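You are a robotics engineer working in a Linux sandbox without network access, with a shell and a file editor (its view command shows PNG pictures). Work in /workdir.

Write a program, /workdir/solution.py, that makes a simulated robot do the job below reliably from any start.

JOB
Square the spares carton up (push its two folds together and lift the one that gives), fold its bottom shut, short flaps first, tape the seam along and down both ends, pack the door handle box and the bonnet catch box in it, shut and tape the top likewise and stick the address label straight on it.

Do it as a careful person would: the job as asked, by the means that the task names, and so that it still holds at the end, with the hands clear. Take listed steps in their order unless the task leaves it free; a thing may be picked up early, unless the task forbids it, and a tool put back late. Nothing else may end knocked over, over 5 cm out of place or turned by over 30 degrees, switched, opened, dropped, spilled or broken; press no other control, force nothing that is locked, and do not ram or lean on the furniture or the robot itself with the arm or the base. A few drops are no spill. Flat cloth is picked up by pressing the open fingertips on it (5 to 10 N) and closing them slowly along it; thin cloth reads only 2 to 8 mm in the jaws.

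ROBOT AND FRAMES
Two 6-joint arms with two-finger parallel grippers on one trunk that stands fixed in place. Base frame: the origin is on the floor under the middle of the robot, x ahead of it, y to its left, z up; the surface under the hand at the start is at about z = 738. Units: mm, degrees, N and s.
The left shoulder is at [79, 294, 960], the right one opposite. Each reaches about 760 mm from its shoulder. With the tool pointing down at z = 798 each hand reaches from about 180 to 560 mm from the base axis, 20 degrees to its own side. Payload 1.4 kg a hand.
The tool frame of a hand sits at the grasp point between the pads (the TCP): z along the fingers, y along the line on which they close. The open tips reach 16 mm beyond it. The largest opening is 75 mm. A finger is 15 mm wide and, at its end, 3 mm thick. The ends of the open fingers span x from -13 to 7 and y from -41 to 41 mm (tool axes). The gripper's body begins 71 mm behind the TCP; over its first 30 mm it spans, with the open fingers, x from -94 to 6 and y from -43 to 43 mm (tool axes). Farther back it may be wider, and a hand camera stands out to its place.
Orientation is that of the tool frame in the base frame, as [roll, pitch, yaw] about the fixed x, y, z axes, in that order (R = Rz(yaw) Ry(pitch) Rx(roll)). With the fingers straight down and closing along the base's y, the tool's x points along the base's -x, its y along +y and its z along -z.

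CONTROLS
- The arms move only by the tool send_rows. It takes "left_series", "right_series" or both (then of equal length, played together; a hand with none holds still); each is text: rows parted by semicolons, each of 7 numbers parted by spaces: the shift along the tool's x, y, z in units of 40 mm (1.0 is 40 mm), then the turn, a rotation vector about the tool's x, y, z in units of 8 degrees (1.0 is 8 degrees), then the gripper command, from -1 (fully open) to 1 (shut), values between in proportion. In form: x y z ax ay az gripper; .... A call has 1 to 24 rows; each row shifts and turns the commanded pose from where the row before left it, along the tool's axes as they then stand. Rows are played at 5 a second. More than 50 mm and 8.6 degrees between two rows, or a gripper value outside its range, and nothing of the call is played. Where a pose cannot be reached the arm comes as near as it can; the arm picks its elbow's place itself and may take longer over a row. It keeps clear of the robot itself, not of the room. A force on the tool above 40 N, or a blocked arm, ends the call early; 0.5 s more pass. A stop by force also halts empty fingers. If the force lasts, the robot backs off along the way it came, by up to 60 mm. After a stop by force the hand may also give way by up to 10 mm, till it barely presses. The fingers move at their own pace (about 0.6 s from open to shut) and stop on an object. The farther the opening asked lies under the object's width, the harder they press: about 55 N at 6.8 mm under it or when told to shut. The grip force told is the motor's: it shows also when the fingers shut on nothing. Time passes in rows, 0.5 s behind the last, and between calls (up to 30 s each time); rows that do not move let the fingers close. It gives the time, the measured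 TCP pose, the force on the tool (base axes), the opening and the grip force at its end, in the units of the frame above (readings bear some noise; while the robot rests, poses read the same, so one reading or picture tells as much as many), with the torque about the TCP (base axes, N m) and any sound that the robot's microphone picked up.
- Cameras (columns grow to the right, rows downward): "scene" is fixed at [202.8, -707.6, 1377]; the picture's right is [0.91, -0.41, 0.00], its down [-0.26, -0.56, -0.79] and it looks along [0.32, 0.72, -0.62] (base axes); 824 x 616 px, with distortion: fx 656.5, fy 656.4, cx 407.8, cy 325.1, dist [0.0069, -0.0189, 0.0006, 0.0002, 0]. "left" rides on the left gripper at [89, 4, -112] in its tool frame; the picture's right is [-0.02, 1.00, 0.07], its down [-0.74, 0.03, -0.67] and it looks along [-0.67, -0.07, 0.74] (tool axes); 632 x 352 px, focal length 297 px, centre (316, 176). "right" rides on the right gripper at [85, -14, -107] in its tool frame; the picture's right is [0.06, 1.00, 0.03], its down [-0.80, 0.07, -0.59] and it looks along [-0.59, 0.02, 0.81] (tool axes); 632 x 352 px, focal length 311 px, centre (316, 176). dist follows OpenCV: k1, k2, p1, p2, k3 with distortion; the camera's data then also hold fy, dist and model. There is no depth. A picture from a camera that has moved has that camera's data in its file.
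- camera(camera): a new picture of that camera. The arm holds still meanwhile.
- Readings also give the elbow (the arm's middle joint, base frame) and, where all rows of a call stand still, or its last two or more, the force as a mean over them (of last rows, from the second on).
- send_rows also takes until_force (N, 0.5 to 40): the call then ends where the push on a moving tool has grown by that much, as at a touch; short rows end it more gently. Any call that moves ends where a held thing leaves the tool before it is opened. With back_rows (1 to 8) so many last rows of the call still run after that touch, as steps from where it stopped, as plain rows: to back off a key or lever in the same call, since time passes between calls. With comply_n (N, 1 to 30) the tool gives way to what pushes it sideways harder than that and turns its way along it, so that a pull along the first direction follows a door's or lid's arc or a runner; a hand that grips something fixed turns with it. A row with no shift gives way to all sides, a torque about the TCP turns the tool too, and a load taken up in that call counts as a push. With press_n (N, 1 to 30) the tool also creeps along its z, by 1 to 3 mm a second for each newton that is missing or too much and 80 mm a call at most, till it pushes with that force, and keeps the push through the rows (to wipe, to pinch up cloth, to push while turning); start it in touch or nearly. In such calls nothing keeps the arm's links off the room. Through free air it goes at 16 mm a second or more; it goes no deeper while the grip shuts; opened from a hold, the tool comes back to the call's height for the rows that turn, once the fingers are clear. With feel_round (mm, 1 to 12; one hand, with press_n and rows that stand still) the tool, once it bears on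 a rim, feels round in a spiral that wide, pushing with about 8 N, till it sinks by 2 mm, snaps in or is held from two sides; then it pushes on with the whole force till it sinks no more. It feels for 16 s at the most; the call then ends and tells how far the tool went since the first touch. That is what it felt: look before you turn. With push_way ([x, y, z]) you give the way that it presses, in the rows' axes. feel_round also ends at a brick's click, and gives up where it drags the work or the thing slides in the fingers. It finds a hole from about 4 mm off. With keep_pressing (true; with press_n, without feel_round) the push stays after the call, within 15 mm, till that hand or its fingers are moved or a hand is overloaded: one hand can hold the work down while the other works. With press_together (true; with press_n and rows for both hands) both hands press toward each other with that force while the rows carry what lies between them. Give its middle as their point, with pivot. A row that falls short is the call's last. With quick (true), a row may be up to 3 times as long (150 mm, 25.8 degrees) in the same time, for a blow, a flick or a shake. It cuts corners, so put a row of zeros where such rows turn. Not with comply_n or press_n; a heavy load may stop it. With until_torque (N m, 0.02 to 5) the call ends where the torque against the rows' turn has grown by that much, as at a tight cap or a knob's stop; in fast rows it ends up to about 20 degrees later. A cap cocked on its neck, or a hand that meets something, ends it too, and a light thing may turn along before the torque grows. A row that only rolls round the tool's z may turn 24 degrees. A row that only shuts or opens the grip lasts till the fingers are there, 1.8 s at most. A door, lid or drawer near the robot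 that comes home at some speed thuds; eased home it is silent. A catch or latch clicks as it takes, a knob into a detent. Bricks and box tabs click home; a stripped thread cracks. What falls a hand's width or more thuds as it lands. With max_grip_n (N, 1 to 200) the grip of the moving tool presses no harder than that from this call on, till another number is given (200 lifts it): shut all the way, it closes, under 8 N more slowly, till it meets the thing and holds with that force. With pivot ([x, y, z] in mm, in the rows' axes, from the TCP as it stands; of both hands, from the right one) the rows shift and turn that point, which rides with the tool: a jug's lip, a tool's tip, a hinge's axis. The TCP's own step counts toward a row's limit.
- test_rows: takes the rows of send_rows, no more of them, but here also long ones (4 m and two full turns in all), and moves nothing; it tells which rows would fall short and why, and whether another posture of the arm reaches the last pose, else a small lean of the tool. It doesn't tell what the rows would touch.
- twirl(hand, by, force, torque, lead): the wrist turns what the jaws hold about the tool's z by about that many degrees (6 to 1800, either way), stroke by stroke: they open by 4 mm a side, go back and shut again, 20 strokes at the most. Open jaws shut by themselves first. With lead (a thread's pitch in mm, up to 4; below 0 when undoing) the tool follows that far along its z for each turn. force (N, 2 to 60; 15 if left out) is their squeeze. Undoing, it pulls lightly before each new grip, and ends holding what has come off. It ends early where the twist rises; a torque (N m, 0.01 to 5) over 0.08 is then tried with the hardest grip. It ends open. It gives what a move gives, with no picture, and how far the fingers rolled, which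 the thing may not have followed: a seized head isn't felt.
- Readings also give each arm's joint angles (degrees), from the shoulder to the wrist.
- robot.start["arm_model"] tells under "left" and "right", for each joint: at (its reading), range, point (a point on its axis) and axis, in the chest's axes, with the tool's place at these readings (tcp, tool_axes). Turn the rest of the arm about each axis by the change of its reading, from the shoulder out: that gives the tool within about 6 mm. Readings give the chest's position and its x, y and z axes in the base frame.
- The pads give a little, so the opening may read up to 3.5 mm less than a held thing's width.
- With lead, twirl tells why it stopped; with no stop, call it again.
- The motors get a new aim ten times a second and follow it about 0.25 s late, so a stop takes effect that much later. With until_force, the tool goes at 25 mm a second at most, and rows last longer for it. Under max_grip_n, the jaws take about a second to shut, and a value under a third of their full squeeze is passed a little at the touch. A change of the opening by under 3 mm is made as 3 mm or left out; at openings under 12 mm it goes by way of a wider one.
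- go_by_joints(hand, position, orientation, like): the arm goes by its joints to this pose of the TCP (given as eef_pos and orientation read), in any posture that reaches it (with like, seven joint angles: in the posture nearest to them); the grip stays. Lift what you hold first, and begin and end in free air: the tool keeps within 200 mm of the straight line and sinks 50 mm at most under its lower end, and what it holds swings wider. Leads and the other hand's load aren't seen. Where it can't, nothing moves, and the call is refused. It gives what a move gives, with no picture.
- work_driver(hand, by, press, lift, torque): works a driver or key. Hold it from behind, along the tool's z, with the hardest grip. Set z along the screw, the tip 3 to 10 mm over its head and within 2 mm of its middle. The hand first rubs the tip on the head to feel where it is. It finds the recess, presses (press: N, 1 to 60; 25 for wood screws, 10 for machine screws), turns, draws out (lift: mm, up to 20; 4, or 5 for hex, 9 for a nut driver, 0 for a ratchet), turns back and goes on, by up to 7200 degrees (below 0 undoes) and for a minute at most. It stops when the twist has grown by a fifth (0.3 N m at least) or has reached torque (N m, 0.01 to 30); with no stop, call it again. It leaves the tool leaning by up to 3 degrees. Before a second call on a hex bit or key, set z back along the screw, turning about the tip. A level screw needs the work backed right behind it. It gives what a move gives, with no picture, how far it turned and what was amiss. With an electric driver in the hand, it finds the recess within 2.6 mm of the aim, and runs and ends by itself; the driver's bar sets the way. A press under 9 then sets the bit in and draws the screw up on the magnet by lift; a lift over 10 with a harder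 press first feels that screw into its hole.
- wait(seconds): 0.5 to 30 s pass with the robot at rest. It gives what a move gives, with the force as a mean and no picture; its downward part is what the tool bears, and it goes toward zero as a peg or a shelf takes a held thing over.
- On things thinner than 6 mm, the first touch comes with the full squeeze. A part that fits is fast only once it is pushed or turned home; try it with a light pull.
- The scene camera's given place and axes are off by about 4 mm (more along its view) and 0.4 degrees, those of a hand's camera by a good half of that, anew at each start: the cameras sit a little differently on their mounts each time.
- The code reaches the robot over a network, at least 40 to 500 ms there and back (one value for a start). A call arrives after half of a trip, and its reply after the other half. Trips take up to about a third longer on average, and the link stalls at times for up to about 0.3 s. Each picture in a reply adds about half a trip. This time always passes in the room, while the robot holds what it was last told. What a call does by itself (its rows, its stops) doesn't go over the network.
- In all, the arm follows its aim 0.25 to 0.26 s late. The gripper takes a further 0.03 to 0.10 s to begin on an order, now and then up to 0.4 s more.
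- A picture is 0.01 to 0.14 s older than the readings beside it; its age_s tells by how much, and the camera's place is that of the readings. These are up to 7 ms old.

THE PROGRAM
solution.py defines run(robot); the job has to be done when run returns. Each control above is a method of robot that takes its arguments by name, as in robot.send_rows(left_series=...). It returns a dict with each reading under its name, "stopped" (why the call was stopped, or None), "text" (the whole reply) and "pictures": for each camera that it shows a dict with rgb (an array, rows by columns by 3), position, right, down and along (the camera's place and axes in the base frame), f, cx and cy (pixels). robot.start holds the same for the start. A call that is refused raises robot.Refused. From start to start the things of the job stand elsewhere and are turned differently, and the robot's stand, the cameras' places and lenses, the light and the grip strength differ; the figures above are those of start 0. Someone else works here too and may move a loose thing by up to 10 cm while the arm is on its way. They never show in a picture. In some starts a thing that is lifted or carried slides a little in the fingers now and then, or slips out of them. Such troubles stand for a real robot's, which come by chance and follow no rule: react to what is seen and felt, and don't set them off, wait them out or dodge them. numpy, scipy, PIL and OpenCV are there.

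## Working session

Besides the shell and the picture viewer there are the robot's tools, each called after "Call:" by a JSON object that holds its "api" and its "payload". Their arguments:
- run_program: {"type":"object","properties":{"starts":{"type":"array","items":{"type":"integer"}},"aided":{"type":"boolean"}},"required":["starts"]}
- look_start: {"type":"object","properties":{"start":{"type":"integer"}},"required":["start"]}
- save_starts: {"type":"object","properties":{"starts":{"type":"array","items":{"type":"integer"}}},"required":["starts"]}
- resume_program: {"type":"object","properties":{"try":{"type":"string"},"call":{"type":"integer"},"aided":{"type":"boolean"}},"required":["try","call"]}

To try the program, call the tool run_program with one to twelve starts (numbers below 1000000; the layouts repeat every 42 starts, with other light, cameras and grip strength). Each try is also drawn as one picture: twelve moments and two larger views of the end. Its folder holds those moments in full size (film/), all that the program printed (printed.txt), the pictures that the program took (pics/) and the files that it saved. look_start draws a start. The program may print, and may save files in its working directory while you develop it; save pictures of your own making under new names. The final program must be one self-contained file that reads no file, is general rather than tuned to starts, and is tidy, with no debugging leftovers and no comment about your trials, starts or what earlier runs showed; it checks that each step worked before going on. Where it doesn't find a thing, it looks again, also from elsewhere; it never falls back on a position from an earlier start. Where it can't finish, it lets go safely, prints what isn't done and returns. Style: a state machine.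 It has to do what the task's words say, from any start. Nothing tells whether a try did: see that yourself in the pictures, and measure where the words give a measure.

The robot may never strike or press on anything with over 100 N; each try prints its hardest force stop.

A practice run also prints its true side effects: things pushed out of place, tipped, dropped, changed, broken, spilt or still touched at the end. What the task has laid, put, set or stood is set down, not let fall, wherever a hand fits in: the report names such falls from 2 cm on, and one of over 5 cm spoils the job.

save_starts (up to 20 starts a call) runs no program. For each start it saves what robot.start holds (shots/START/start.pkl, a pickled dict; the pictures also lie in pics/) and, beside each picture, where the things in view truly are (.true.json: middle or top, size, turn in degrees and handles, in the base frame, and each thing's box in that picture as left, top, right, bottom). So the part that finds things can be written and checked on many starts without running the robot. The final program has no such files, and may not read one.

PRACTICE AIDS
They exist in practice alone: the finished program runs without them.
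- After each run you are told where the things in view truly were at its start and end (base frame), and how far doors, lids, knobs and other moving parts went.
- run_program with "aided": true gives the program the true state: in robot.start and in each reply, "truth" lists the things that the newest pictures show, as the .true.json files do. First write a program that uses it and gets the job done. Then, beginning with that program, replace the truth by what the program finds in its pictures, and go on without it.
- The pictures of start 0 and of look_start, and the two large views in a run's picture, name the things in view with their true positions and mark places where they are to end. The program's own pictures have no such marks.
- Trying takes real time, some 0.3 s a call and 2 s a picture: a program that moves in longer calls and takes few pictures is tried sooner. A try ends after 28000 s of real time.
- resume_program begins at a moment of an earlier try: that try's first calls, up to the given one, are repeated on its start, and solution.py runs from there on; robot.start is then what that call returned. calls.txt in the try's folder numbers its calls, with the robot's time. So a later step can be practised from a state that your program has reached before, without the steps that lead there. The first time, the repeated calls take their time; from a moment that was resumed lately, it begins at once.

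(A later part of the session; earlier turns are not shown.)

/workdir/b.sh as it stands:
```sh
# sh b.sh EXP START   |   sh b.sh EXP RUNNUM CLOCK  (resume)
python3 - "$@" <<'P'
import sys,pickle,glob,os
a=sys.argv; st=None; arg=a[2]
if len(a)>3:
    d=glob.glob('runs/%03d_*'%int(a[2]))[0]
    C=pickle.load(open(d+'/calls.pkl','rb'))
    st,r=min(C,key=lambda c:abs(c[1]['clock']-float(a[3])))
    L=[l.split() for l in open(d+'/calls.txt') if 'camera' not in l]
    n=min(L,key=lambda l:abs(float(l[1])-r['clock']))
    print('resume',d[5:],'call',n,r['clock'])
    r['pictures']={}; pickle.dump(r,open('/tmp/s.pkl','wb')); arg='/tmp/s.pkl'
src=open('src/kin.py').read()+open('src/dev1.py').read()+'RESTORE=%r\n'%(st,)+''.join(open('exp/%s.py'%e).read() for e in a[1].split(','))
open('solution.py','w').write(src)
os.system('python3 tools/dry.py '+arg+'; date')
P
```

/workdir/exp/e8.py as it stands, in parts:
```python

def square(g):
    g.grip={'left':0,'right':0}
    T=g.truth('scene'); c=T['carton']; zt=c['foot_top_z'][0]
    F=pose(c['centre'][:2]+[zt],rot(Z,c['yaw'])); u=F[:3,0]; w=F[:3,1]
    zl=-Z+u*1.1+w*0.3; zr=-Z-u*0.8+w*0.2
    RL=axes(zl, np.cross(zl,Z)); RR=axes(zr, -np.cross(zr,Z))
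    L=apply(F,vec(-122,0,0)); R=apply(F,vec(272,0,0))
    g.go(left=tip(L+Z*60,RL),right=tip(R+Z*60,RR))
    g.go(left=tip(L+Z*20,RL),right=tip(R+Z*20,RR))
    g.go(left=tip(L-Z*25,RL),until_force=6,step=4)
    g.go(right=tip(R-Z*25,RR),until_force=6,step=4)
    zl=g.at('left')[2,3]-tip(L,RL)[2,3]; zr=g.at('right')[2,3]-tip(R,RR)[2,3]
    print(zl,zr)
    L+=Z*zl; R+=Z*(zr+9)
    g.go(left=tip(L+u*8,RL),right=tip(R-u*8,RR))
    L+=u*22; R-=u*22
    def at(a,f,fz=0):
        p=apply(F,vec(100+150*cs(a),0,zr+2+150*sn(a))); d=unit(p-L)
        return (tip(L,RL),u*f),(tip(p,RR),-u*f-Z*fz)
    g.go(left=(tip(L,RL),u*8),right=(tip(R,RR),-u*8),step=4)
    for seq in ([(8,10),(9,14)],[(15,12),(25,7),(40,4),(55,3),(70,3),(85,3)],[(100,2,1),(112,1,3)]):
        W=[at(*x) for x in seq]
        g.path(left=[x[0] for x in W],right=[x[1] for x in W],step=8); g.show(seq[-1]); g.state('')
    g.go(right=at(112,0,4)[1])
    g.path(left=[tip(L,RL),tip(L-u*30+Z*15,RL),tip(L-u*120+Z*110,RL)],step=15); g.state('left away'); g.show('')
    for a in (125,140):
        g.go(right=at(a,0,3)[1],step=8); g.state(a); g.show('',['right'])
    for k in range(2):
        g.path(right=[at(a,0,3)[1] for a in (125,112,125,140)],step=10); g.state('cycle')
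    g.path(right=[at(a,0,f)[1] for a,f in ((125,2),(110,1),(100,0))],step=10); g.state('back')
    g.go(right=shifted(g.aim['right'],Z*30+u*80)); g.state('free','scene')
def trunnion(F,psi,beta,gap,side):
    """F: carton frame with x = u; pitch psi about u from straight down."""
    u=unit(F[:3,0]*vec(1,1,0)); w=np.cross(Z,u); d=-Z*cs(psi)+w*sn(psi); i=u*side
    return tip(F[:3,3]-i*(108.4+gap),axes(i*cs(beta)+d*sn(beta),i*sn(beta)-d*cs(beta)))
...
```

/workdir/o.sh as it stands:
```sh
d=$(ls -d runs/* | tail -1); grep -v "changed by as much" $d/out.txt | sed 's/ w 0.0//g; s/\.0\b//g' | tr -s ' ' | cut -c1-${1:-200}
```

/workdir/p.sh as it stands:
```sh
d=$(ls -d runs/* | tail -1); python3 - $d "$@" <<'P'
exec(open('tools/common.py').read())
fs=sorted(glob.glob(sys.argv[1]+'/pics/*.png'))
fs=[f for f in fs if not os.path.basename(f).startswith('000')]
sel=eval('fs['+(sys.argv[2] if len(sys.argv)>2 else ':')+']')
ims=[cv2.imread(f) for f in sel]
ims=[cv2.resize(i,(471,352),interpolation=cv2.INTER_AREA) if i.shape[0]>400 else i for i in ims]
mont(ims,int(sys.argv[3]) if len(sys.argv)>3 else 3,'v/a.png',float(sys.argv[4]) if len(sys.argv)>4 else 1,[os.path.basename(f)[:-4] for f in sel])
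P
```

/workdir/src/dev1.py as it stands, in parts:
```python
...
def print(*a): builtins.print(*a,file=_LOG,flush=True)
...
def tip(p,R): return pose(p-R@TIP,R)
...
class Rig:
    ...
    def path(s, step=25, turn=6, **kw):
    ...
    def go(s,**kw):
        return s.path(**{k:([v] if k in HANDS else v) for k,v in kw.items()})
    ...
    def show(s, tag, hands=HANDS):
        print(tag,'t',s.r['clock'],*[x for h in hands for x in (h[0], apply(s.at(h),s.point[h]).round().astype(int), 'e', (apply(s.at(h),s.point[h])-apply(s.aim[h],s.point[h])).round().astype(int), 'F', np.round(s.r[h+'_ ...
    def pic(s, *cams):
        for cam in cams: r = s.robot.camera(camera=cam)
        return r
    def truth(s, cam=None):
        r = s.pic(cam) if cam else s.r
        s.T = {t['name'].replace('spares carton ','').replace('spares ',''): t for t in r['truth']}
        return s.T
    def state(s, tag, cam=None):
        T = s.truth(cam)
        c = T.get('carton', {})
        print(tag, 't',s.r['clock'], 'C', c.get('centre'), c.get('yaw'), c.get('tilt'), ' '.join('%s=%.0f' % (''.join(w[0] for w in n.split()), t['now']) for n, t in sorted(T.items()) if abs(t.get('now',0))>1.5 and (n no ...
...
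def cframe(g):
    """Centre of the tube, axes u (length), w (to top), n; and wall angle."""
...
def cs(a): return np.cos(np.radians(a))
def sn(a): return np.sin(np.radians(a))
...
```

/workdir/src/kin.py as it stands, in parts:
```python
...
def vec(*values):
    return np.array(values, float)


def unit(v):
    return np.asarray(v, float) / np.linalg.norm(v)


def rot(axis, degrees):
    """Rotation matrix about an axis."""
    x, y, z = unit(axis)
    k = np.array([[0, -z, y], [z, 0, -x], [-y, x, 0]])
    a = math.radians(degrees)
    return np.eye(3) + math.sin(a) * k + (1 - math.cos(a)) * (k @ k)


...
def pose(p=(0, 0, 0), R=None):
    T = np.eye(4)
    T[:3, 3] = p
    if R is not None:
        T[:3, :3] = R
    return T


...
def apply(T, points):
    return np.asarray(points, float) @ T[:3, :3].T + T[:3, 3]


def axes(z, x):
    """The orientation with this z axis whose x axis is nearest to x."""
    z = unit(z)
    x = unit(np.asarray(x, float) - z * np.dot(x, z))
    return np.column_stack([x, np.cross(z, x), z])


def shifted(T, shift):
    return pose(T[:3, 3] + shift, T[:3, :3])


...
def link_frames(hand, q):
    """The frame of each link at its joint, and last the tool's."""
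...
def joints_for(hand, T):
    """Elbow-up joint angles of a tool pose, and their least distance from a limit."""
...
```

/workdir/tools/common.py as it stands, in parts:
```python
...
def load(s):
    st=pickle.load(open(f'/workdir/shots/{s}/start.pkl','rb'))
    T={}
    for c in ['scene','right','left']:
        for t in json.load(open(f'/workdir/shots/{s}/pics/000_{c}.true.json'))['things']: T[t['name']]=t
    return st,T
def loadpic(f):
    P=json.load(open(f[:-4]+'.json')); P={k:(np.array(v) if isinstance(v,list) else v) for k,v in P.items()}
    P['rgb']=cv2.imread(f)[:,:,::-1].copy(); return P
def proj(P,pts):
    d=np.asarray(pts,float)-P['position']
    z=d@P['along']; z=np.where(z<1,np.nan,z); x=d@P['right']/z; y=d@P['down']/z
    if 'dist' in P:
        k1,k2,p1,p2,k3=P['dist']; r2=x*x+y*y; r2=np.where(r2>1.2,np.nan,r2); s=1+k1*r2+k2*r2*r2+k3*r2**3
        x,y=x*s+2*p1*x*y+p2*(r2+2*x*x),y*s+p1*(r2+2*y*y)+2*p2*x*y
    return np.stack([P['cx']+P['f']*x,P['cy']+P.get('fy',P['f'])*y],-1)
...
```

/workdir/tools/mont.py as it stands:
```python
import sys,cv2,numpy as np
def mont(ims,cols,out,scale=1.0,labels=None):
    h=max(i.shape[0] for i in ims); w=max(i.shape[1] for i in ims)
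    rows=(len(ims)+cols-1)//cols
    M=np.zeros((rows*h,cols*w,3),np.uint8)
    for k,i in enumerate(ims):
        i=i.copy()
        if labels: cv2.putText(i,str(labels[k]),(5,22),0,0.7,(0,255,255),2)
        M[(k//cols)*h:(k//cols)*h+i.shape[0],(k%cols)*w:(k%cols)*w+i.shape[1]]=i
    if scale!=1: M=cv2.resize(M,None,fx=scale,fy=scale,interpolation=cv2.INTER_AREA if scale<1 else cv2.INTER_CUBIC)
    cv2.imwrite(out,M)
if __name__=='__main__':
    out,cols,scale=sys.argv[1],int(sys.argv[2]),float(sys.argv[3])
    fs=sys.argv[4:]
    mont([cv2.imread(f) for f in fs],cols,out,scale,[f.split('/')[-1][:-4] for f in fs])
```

View /workdir/runs/014_start13/film.png

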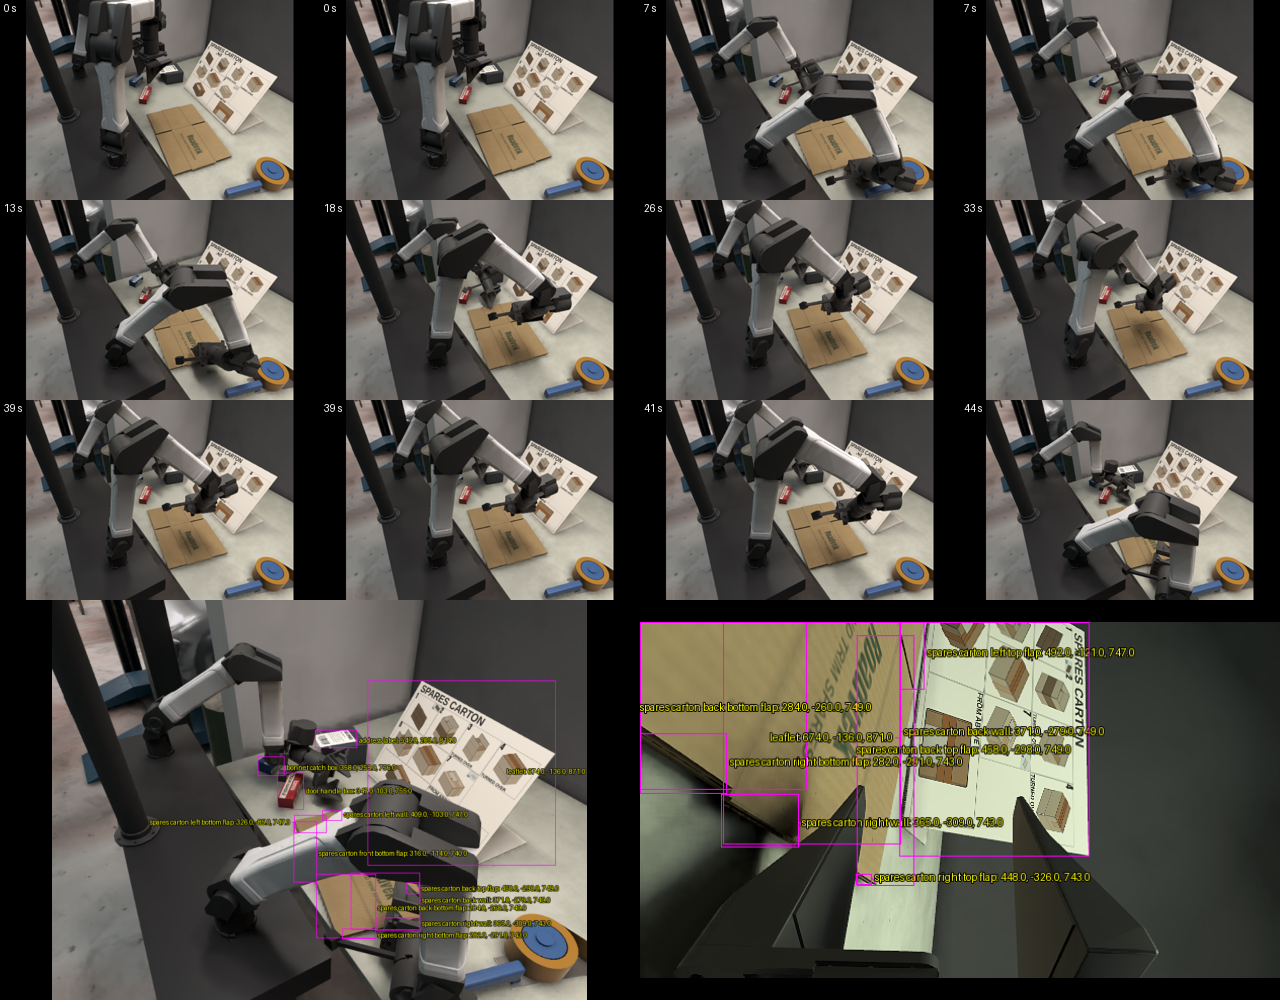

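```bash
cd /workdir && python3 - <<'P'
exec(open('tools/common.py').read())
print([ (s,load(s)[1].get('spares carton left wall',{}).get('now'),load(s)[1]['spares carton']['size']) for s in (0,1,2,3,4,5,13,42,84)])
P
cat > exp/e9.py <<'E'

def main(g):
    T=g.truth(); c=T['carton']; zt=c['foot_top_z'][0]
    for gl,gr,tl in ((0,8,.8),(0,4,.8),(0,12,.8),(3,8,.8),(0,4,1.3),(0,8,1.3),(0,0,1.3)):
        c=g.truth()['carton']
        F=pose(c['centre'][:2]+[zt],rot(Z,c['yaw'])); u=F[:3,0]; w=F[:3,1]
        g.grip={'left':gl,'right':gr}
        zl=-Z+u*tl+w*0.3; zr=-Z-u*tl+w*0.2
        RL=axes(zl, np.cross(zl,Z)); RR=axes(zr, -np.cross(zr,Z))
        L=apply(F,vec(-122,0,8)); R=apply(F,vec(274,0,9))
        g.go(left=tip(L+Z*40,RL),right=tip(R+Z*40,RR))
        g.path(left=[tip(L,RL),(tip(L,RL),-Z*2)],right=[tip(R,RR),(tip(R,RR),-Z*2)],step=8); g.show((gl,gr,tl,g.r['left_width'],g.r['right_width']))
        L+=u*17; R-=u*17
        g.path(left=[(tip(L,RL),-Z*2),(tip(L,RL),-Z*3+u*8)],right=[(tip(R,RR),-Z*2),(tip(R,RR),-Z*3-u*8)],step=4); g.show('push')
        for f in (8,11,14,17,20,23):
            g.go(left=(tip(L,RL),-Z*3+u*f),right=(tip(R+Z*22,RR),-u*f-Z*f*0.06),step=4); g.state(f)
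            if cframe(g)[1]>3.5: break
        g.show('')
        g.path(left=[(tip(L,RL),-Z*2+u*3),tip(L-u*15,RL),tip(L-u*15+Z*40,RL)],right=[(tip(R,RR),-u*3),tip(R+u*15,RR),tip(R+u*15+Z*40,RR)],step=8); g.state('rel')
E
sh b.sh e9 13
```

```text
dry ok 71 calls
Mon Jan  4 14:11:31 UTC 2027Traceback (most recent call last):
  File "<stdin>", line 2, in <module>
KeyError: 'spares carton'
```

Call:
{"api": "run_program", "payload": {"starts": [13], "aided": true}}

```text
start 13: the program ran to its end; ended at 97 s after 52 calls; force stops 0; side effects: none; picture: runs/015_start13/film.png
truly, at the start (base frame, mm): spares carton middle [394.0, -155.0, 740.0], turned -100.0 degrees; door handle box middle [347.0, 103.0, 755.0], turned -130.0 degrees; spares carton inside top [350.0, -148.0, 817.0], turned -100.0 degrees; bonnet catch box middle [358.0, 258.0, 756.0], turned 29.0 degrees; address label middle [545.0, 205.0, 814.0], turned -101.0 degrees; spares carton left bottom flap middle [316.0, -111.0, 747.0], turned to 0.0 degrees (shut 90.0, open 0.0); spares carton front bottom flap middle [307.0, -140.0, 740.0], turned to 0.0 degrees (shut 90.0, open 0.0); label feeder middle [571.0, 199.0, 776.0], turned -101.0 degrees; spares carton left wall middle [399.0, -126.0, 747.0], turned to 2.0 degrees (shut 90.0, open 0.0); spares carton back bottom flap middle [281.0, -288.0, 749.0], turned to 0.0 degrees (shut 90.0, open 0.0); spares carton right bottom flap middle [280.0, -318.0, 743.0], turned to -0.0 degrees (shut 90.0, open 0.0); spares carton back wall middle [368.0, -303.0, 749.0], turned to 178.0 degrees (shut 90.0, open 0.0); spares carton left top flap middle [483.0, -140.0, 747.0], turned to 0.0 degrees (shut 90.0, open 0.0);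 spares carton front top flap middle [482.0, -171.0, 740.0], turned to 0.0 degrees (shut 90.0, open 0.0); spares carton right wall middle [363.0, -333.0, 743.0], turned to 2.0 degrees (shut 90.0, open 0.0); spares carton back top flap middle [456.0, -318.0, 749.0], turned to 0.0 degrees (shut 90.0, open 0.0)
truly, at the end (base frame, mm): spares carton middle [397.0, -136.0, 740.0], turned -101.0 degrees; door handle box middle [347.0, 103.0, 755.0], turned -130.0 degrees; spares carton inside top [353.0, -127.0, 817.0], turned -101.0 degrees; bonnet catch box middle [358.0, 258.0, 756.0], turned 29.0 degrees; address label middle [545.0, 205.0, 814.0], turned -101.0 degrees; spares carton right wall middle [363.0, -313.0, 743.0], turned to 2.0 degrees (shut 90.0, open 0.0); spares carton left wall middle [403.0, -106.0, 747.0], turned to 2.0 degrees (shut 90.0, open 0.0); spares carton back wall middle [369.0, -283.0, 749.0], turned to 178.0 degrees (shut 90.0, open 0.0); spares carton right bottom flap middle [280.0, -296.0, 743.0], turned to 0.0 degrees (shut 90.0, open 0.0); spares carton left bottom flap middle [319.0, -90.0, 747.0], turned to 0.0 degrees (shut 90.0, open 0.0); spares carton left top flap middle [486.0, -122.0, 747.0], turned to -0.1 degrees (shut 90.0, open 0.0); spares carton back bottom flap middle [282.0, -266.0, 749.0], turned to 0.0 degrees (shut 90.0, open 0.0); spares carton back top flap middle [456.0, -299.0, 749.0], turned to -0.2 degrees (shut 90.0, open 0.0); spares carton front bottom flap middle [310.0, -119.0, 740.0], turned to 0.4 degrees (shut 90.0, open 0.0); spares carton front top flap middle [484.0, -152.0, 741.0], turned to 0.5 degrees (shut 90.0, open 0.0); blue tape gun middle [487.0, -555.0, 767.0], turned -15.0 degrees
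truly, parts that move: spares carton left bottom flap turns from 90 (shut) to 0 (open) degrees: 0 at the start, 0 to 0 on the way, 0 at the end; spares carton front bottom flap turns from 90 (shut) to 0 (open) degrees: 0 at the start, 0 to 0.4 on the way, 0.4 at the end; spares carton left wall turns from 90 (shut) to 0 (open) degrees: 2 at the start, 2 to 10 on the way, 2 at the end; spares carton back bottom flap turns from 90 (shut) to 0 (open) degrees: 0 at the start, 0 to 0 on the way, 0 at the end; spares carton right bottom flap turns from 90 (shut) to 0 (open) degrees: -0 at the start, -0 to -0 on the way, 0 at the end; spares carton back wall turns from 90 (shut) to 0 (open) degrees: 178 at the start, 170 to 178 on the way, 178 at the end; spares carton left top flap turns from 90 (shut) to 0 (open) degrees: 0 at the start, -0.1 to 0 on the way, -0.1 at the end; spares carton front top flap turns from 90 (shut) to 0 (open) degrees: 0 at the start, 0 to 0.5 on the way, 0.5 at the end
```

```bash
cd /workdir && sh o.sh
```

```text
(0, 8, 0.8, 0, 7) t 6 l [415 -32 745] e [ 0 3 -1] F [-1 0 4] r [ 346 -425 747] e [-1 0 0] F [ 0 -2 4]
push t 8.6 l [407 -55 747] e [-5 -3 1] F [1 7 3] r [ 349 -411 748] e [-1 -2 1] F [-3 -8 2]
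8 t 10.5 C [395, -154, 744] -100 2 lw=2
11 t 11.5 C [394, -154, 740] -100 0 lw=8
 t 11.5 l [406 -56 748] e [-6 -4 2] F [ 2 11 3] r [ 348 -408 766] e [-2 1 -3] F [ -1 -11 1]
rel t 14.5 C [395, -153, 740] -100 0 lw=2
(0, 4, 0.8, 0, 4.2) t 17.6 l [414 -32 745] e [-2 1 -1] F [0 2 4] r [ 348 -424 747] e [ 1 -1 0] F [ 1 -1 3]
push t 20.2 l [406 -54 747] e [-7 -5 1] F [0 8 2] r [ 352 -410 747] e [ 1 -4 0] F [-2 -8 4]
8 t 22 C [395, -153, 745] -101 3 lw=2
11 t 23.1 C [395, -153, 746] -101 3 lw=2
14 t 24.1 C [395, -152, 746] -101 3 lw=2
17 t 25.2 C [395, -152, 746] -101 3 lw=2
20 t 26.2 C [394, -152, 740] -101 0 lw=10
 t 26.2 l [406 -57 749] e [-7 -8 3] F [ 4 19 3] r [ 348 -402 769] e [-3 4 0] F [ -3 -18 1]
rel t 30 C [395, -151, 740] -101 0 lw=2
(0, 12, 0.8, 0, 12.2) t 33.1 l [417 -30 745] e [-2 1 -1] F [0 1 3] r [ 344 -422 749] e [ 1 -2 2] F [-1 0 3]
push t 35.8 l [409 -52 747] e [-6 -4 1] F [1 7 3] r [ 347 -409 749] e [ 1 -5 2] F [ -3 -12 7]
8 t 37.6 C [395, -150, 745] -102 2 lw=2
11 t 38.6 C [395, -150, 740] -102 0 lw=9
 t 38.6 l [408 -52 747] e [-7 -4 1] F [ 1 12 3] r [ 346 -405 767] e [ 0 -2 -2] F [ -1 -12 1]
rel t 41.6 C [395, -149, 740] -102 0 lw=2
(3, 8, 0.8, 3.9, 8.3) t 44.8 l [420 -29 746] e [0 1 0] F [0 0 3] r [ 339 -418 748] e [ 1 -1 1] F [1 0 5]
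push t 47.4 l [414 -48 749] e [-3 -2 3] F [0 8 5] r [ 341 -402 748] e [ 0 -2 1] F [-2 -9 3]
8 t 49.2 C [396, -146, 745] -102 3 lw=2
11 t 50.2 C [396, -146, 745] -102 3 lw=2
14 t 51.2 C [396, -147, 745] -102 3 lw=2
17 t 52.2 C [396, -145, 740] -102 0 lw=10
 t 52.2 l [413 -53 751] e [-4 -7 5] F [ 5 16 4] r [ 339 -396 769] e [-2 5 0] F [ -3 -16 0]
rel t 55.8 C [399, -142, 740] -100 0 lw=2
(0, 4, 1.3, 0, 4.7) t 59.2 l [420 -20 745] e [ 0 2 -1] F [0 0 2] r [ 352 -411 749] e [1 0 2] F [ 0 -3 4]
push t 61.8 l [414 -42 746] e [-4 -3 0] F [1 5 3] r [ 356 -397 749] e [ 1 -2 2] F [ 0 -9 4]
8 t 63.6 C [399, -140, 744] -100 2 lw=3
11 t 64.6 C [398, -140, 740] -100 0 lw=8
 t 64.6 l [413 -42 746] e [-4 -4 0] F [ 1 10 2] r [ 354 -394 767] e [ 0 1 -2] F [ -2 -10 1]
rel t 67.6 C [399, -139, 740] -100 0 lw=2
(0, 8, 1.3, 0, 7.5) t 70.2 l [419 -17 745] e [-1 2 -1] F [0 0 2] r [ 351 -409 750] e [0 0 3] F [0 1 4]
push t 72.8 l [412 -40 746] e [-5 -4 0] F [2 8 3] r [ 355 -396 750] e [ 1 -4 3] F [ -3 -12 6]
8 t 74.6 C [398, -138, 744] -100 2 lw=2
11 t 75.6 C [398, -137, 741] -100 1 lw=7
 t 75.6 l [412 -40 746] e [-5 -4 0] F [2 9 2] r [ 354 -392 768] e [ 0 0 -1] F [ -1 -11 0]
rel t 78.6 C [398, -136, 740] -100 0 lw=2
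(0, 0, 1.3, 0, 0) t 81.7 l [419 -13 744] e [-1 3 -2] F [-2 0 3] r [ 351 -407 746] e [ 0 -1 -1] F [-1 -1 3]
push t 84.3 l [410 -38 746] e [-6 -5 0] F [1 5 3] r [ 354 -390 746] e [ 0 -1 -1] F [-2 -8 3]
8 t 86.1 C [397, -137, 745] -101 3 lw=2
11 t 87.3 C [397, -137, 746] -101 3 lw=2
14 t 88.3 C [397, -136, 746] -101 3 lw=2
17 t 89.3 C [397, -136, 746] -101 3 lw=2
20 t 90.3 C [397, -136, 747] -101 3 lw=2
23 t 91.3 C [397, -136, 747] -101 4 lw=2
 t 91.3 l [409 -41 748] e [-8 -8 2] F [ 3 19 1] r [ 350 -383 770] e [-3 6 1] F [ -3 -21 1]
rel t 95.5 C [397, -136, 740] -101 0 lw=2
```

```bash
cd /workdir
python3 - <<'P'
s=open('exp/e8.py').read()
a=s.index('def square'); b=s.index('def trunnion')
s=s[:a]+'''def square(g):
    g.grip={'left':0,'right':10}
    T=g.truth(); c=T['carton']; zt=c['foot_top_z'][0]
    F=pose(c['centre'][:2]+[zt],rot(Z,c['yaw'])); u=F[:3,0]; w=F[:3,1]
    zl=-Z+u*1.1+w*0.3; zr=-Z-u*0.8+w*0.2
    RL=axes(zl, np.cross(zl,Z)); RR=axes(zr, -np.cross(zr,Z))
    L=apply(F,vec(-122,0,8)); R=apply(F,vec(274,0,9))
    g.go(left=tip(L+Z*40,RL),right=tip(R+Z*40,RR))
    g.path(left=[tip(L,RL),(tip(L,RL),-Z*2)],right=[tip(R,RR),(tip(R,RR),-Z*2)],step=8)
    L+=u*19; R-=u*17
    g.path(left=[(tip(L,RL),-Z*2),(tip(L,RL),-Z*3+u*8)],right=[(tip(R,RR),-Z*2),(tip(R,RR),-Z*3-u*8)],step=4); g.show('push')
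    def at(a,f,fz=0):
        p=apply(F,vec(105+150*cs(a),0,6+150*sn(a))); d=unit(p-L)
        return (tip(L,RL),d*f-Z*2),(tip(p,RR),-d*f-Z*fz)
    for seq in ([(6,8),(9,16),(20,16)],[(30,11),(45,6),(60,4),(75,3),(90,3)],[(100,2,1),(110,1,2)]):
        W=[at(*x) for x in seq]
        g.path(left=[x[0] for x in W],right=[x[1] for x in W],step=8); g.show(seq[-1]); g.state('')
    g.go(right=at(112,0,3)[1])
    g.path(left=[tip(L,RL),tip(L-u*30+Z*15,RL),tip(L-u*120+Z*110,RL)],step=15); g.state('left away'); g.show('')
    for a in (125,140):
        g.go(right=at(a,0,3)[1],step=8); g.state(a); g.show('',['right'])
    g.pic('scene')
    for k in range(2):
        g.path(right=[at(a,0,3)[1] for a in (125,112,125,140)],step=10); g.state('cycle')
    g.path(right=[at(a,0,f)[1] for a,f in ((125,2),(110,1),(100,0))],step=10); g.state('back')
    g.go(right=shifted(g.aim['right'],Z*30+u*80)); g.state('free','scene')
'''+s[b:]
open('exp/e8.py','w').write(s)
P
sh b.sh e8 13
```

```text
    g.go(**both(F,p0,30)); g.go(**both(F,p0,3),step=8); g.go(**both(F,p0,3,6)); g.show('press'); g.state('press','scene')
    ~~~~^^^^^^^^^^^^^^^^^
  File "/workdir/solution.py", line 193, in go
    return s.path(**{k:([v] if k in HANDS else v) for k,v in kw.items()})
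           ~~~~~~^^^^^^^^^^^^^^^^^^^^^^^^^^^^^^^^^^^^^^^^^^^^^^^^^^^^^^^^
  File "/workdir/solution.py", line 187, in path
    out[h].append((link_frames(h,s.command(h,T,F))[-1],T,F))
                                 ~~~~~~~~~^^^^^^^
  File "/workdir/solution.py", line 169, in command
    q,m=joints_for(h,T); assert m>-0.5,(h,T[:3,3],q,m)
                                ^^^^^^
AssertionError: ('left', array([399. , -57.1, 806.8]), array([-31.4,  63.9, 122.8, -89.8, -33.6, -94.4]), np.float64(-1.8182803741908913))

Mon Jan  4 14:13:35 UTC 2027
```

Call:
{"api": "run_program", "payload": {"starts": [13], "aided": true}}

```text
start 13: the program crashed; ended at 42 s after 18 calls; force stops 0; side effects: none; picture: runs/016_start13/film.png
truly, at the start (base frame, mm): spares carton middle [394.0, -155.0, 740.0], turned -100.0 degrees; door handle box middle [347.0, 103.0, 755.0], turned -130.0 degrees; spares carton inside top [350.0, -148.0, 817.0], turned -100.0 degrees; bonnet catch box middle [358.0, 258.0, 756.0], turned 29.0 degrees; address label middle [545.0, 205.0, 814.0], turned -101.0 degrees; spares carton left bottom flap middle [316.0, -111.0, 747.0], turned to 0.0 degrees (shut 90.0, open 0.0); spares carton front bottom flap middle [307.0, -140.0, 740.0], turned to 0.0 degrees (shut 90.0, open 0.0); label feeder middle [571.0, 199.0, 776.0], turned -101.0 degrees; spares carton left wall middle [399.0, -126.0, 747.0], turned to 2.0 degrees (shut 90.0, open 0.0); spares carton back bottom flap middle [281.0, -288.0, 749.0], turned to 0.0 degrees (shut 90.0, open 0.0); spares carton right bottom flap middle [280.0, -318.0, 743.0], turned to -0.0 degrees (shut 90.0, open 0.0); spares carton back wall middle [368.0, -303.0, 749.0],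 turned to 178.0 degrees (shut 90.0, open 0.0); spares carton left top flap middle [483.0, -140.0, 747.0], turned to 0.0 degrees (shut 90.0, open 0.0); spares carton front top flap middle [482.0, -171.0, 740.0], turned to 0.0 degrees (shut 90.0, open 0.0); spares carton right wall middle [363.0, -333.0, 743.0], turned to 2.0 degrees (shut 90.0, open 0.0); spares carton back top flap middle [456.0, -318.0, 749.0], turned to 0.0 degrees (shut 90.0, open 0.0)
truly, at the end (base frame, mm): spares carton middle [404.0, -116.0, 740.0], turned -103.0 degrees; door handle box middle [347.0, 103.0, 755.0], turned -130.0 degrees; bonnet catch box middle [358.0, 258.0, 756.0], turned 29.0 degrees; address label middle [545.0, 205.0, 814.0], turned -101.0 degrees; spares carton right wall middle [379.0, -225.0, 817.0], turned to 85.7 degrees (shut 90.0, open 0.0); spares carton left wall middle [428.0, -17.0, 817.0], turned to 85.7 degrees (shut 90.0, open 0.0); spares carton right bottom flap middle [296.0, -206.0, 817.0], turned to 0.0 degrees (shut 90.0, open 0.0); spares carton left top flap middle [510.0, -37.0, 817.0], turned to -0.0 degrees (shut 90.0, open 0.0); spares carton left bottom flap middle [345.0, 2.0, 817.0], turned to -0.0 degrees (shut 90.0, open 0.0); spares carton right top flap middle [461.0, -245.0, 817.0], turned to 0.0 degrees (shut 90.0, open 0.0); spares carton back wall middle [402.0, -127.0, 894.0], turned to 94.3 degrees (shut 90.0, open 0.0); spares carton back bottom flap middle [316.0, -106.0, 894.0], turned to 0.0 degrees (shut 90.0, open 0.0); spares carton back top flap middle [488.0, -147.0, 894.0], turned to 0.0 degrees (shut 90.0, open 0.0); label feeder middle [571.0, 199.0, 776.0], turned -101.0 degrees; spares carton front top flap middle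 [491.0, -137.0, 740.0], turned to 0.0 degrees (shut 90.0, open 0.0); spares carton front bottom flap middle [318.0, -96.0, 740.0], turned to 0.0 degrees (shut 90.0, open 0.0)
truly, parts that move: spares carton left bottom flap turns from 90 (shut) to 0 (open) degrees: 0 at the start, 0 to 0 on the way, -0 at the end; spares carton front bottom flap turns from 90 (shut) to 0 (open) degrees: 0 at the start, 0 to 0 on the way, 0 at the end; spares carton left wall turns from 90 (shut) to 0 (open) degrees: 2 at the start, 2 to 135 on the way, 85.7 at the end; spares carton back bottom flap turns from 90 (shut) to 0 (open) degrees: 0 at the start, 0 to 0 on the way, 0 at the end; spares carton right bottom flap turns from 90 (shut) to 0 (open) degrees: -0 at the start, -0 to -0 on the way, 0 at the end; spares carton back wall turns from 90 (shut) to 0 (open) degrees: 178 at the start, 45 to 178 on the way, 94.3 at the end; spares carton left top flap turns from 90 (shut) to 0 (open) degrees: 0 at the start, 0 to 0 on the way, -0 at the end; spares carton front top flap turns from 90 (shut) to 0 (open) degrees: 0 at the start, 0 to 0 on the way, 0 at the end
Traceback (most recent call last):
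  File "solution.py", line 258, in run
    try: main(g)
         ~~~~^^^
  File "solution.py", line 306, in main
    flip(g,738+127,55,dst=(420,-150))
    ~~~~^^^^^^^^^^^^^^^^^^^^^^^^^^^^^
  File "solution.py", line 297, in flip
    g.go(**both(F,p0,30)); g.go(**both(F,p0,3),step=8); g.go(**both(F,p0,3,6)); g.show('press'); g.state('press','scene')
    ~~~~^^^^^^^^^^^^^^^^^
  File "solution.py", line 193, in go
    return s.path(**{k:([v] if k in HANDS else v) for k,v in kw.items()})
           ~~~~~~^^^^^^^^^^^^^^^^^^^^^^^^^^^^^^^^^^^^^^^^^^^^^^^^^^^^^^^^
  File "solution.py", line 187, in path
    out[h].append((link_frames(h,s.command(h,T,F))[-1],T,F))
                                 ~~~~~~~~~^^^^^^^
  File "solution.py", line 169, in command
    q,m=joints_for(h,T); assert m>-0.5,(h,T[:3,3],q,m)
                                ^^^^^^
AssertionError: ('right', array([ 354. , -279.2,  859.1]), array([-31.6,  46.4, 157.9, -94.8,  72.7,  79.5]), np.float64(-6.7779990461509385))
```

```bash
cd /workdir && sh o.sh; sh p.sh
```

```text
push t 8.4 l [407 -55 747] e [-5 -2 1] F [1 6 4] r [ 351 -412 749] e [ 1 -4 2] F [-1 -9 3]
(20, 16) t 11.3 l [408 -57 748] e [-4 -4 2] F [ 1 17 2] r [ 350 -400 792] e [-1 -2 -3] F [ -4 -18 4]
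 t 11.3 C [394, -153, 740] -100 0 lw=19
(90, 3) t 16.7 l [410 -52 747] e [-2 1 1] F [ 0 2 -1] r [ 377 -256 894] e [1 2 0] F [ 1 -1 2]
 t 16.7 C [394, -154, 741] -101 1 lw=94
(110, 1, 2) t 18.9 l [410 -52 746] e [-2 2 0] F [0 2 3] r [ 385 -209 884] e [ 0 -1 -1] F [1 0 2]
 t 18.9 C [394, -154, 742] -101 1 lw=113
left away t 22.9 C [394, -154, 740] -101 0 lw=113
 t 22.9 l [431 64 852] e [-2 -1 -4] F [0 0 0] r [ 385 -207 883] e [-1 -4 0] F [ 0 -1 3]
125 t 24.5 C [394, -154, 740] -101 0 lw=127
 t 24.5 r [ 389 -176 865] e [-1 -2 -1] F [0 0 2]
140 t 26.1 C [399, -145, 740] -101 0 lw=135
 t 26.1 r [ 400 -150 851] e [ 4 -5 10] F [-1 -4 8]
cycle t 30 C [401, -136, 741] -102 0 lw=135
cycle t 33.9 C [404, -121, 741] -103 1 lw=131
back t 36.6 C [404, -116, 740] -103 0 lw=89
free t 38 C [404, -116, 740] -103 0 lw=86
```

View /workdir/v/a.png

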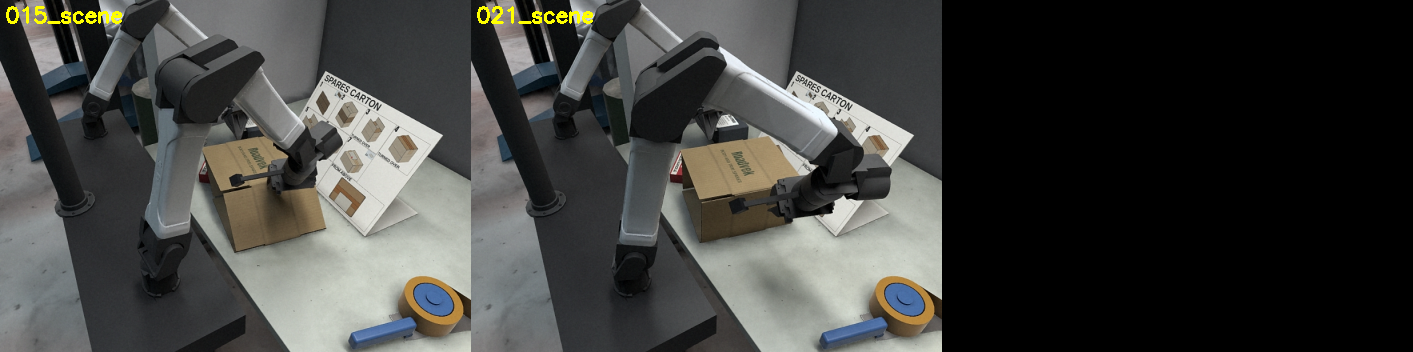

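```bash
cd /workdir
cat runs/016*/calls.txt | tail -8; cat > tools/handfit.py <<'P'
exec(open('/workdir/tools/common.py').read())
def spheres(h,T,w):
    S=[]
    for sg in (-1,1):
        S+=[(-3,sg*(w/2+2),10,6),(-6,sg*(w/2+3),-10,10),(-15,sg*(w/2+3),-32,15),(-30,sg*(w/2),-55,20)]
    S+=[(-44,0,-95,46),(-44,0,-130,36),(-44,0,-166,42),(92,0,-115,25),(50,0,-115,12),(15,0,-115,12)]
    S=np.array(S,float); P=list(apply(T,S[:,:3])); r=list(S[:,3])
    F=link_frames(h,joints_for(h,T)[0])
    P+=[F[3][:3,3],F[2][:3,3],F[1][:3,3]]+[apply(F[2],vec(x,0,60)) for x in (60,120,180)]; r+=[42,45,45,35,30,30]
    return np.array(P),np.array(r)
ims=[]
for run,pic,clk in (('016','021',38),('016','015',26.1)):
    d=glob.glob('runs/%s*'%run)[0]; P=loadpic(d+'/pics/%s_scene.png'%pic)
    st,r=min(pickle.load(open(d+'/calls.pkl','rb')),key=lambda c:abs(c[1]['clock']-clk))
    h='right'; T=pose(r[h+'_eef_pos'],Rotation.from_euler('xyz',r[h+'_orientation'],degrees=True).as_matrix())
    C,R=spheres(h,T,r[h+'_width']); k=2.2
    im=cv2.resize((255*(P['rgb'][:,:,::-1]/255.)**0.6).astype(np.uint8),None,fx=k,fy=k,interpolation=cv2.INTER_CUBIC)
    uv=proj(P,C)*k
    for p,c,rr in zip(uv,C,R): cv2.circle(im,tuple(int(x) for x in p),int(k*rr*P['f']/((c-P['position'])@P['along'])),(0,255,0),1)
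    c=uv[9].astype(int); ims.append(im[c[1]-450:c[1]+200,c[0]-520:c[0]+180])
cv2.imwrite('v/a.png',np.hstack(ims))
P
python3 tools/handfit.py
```

```text
11 26.2 s camera
12 30.0 s send_rows
13 33.9 s send_rows
14 36.6 s send_rows
15 38.0 s send_rows
16 38.1 s camera
17 41.2 s send_rows
18 42.4 s wait
```

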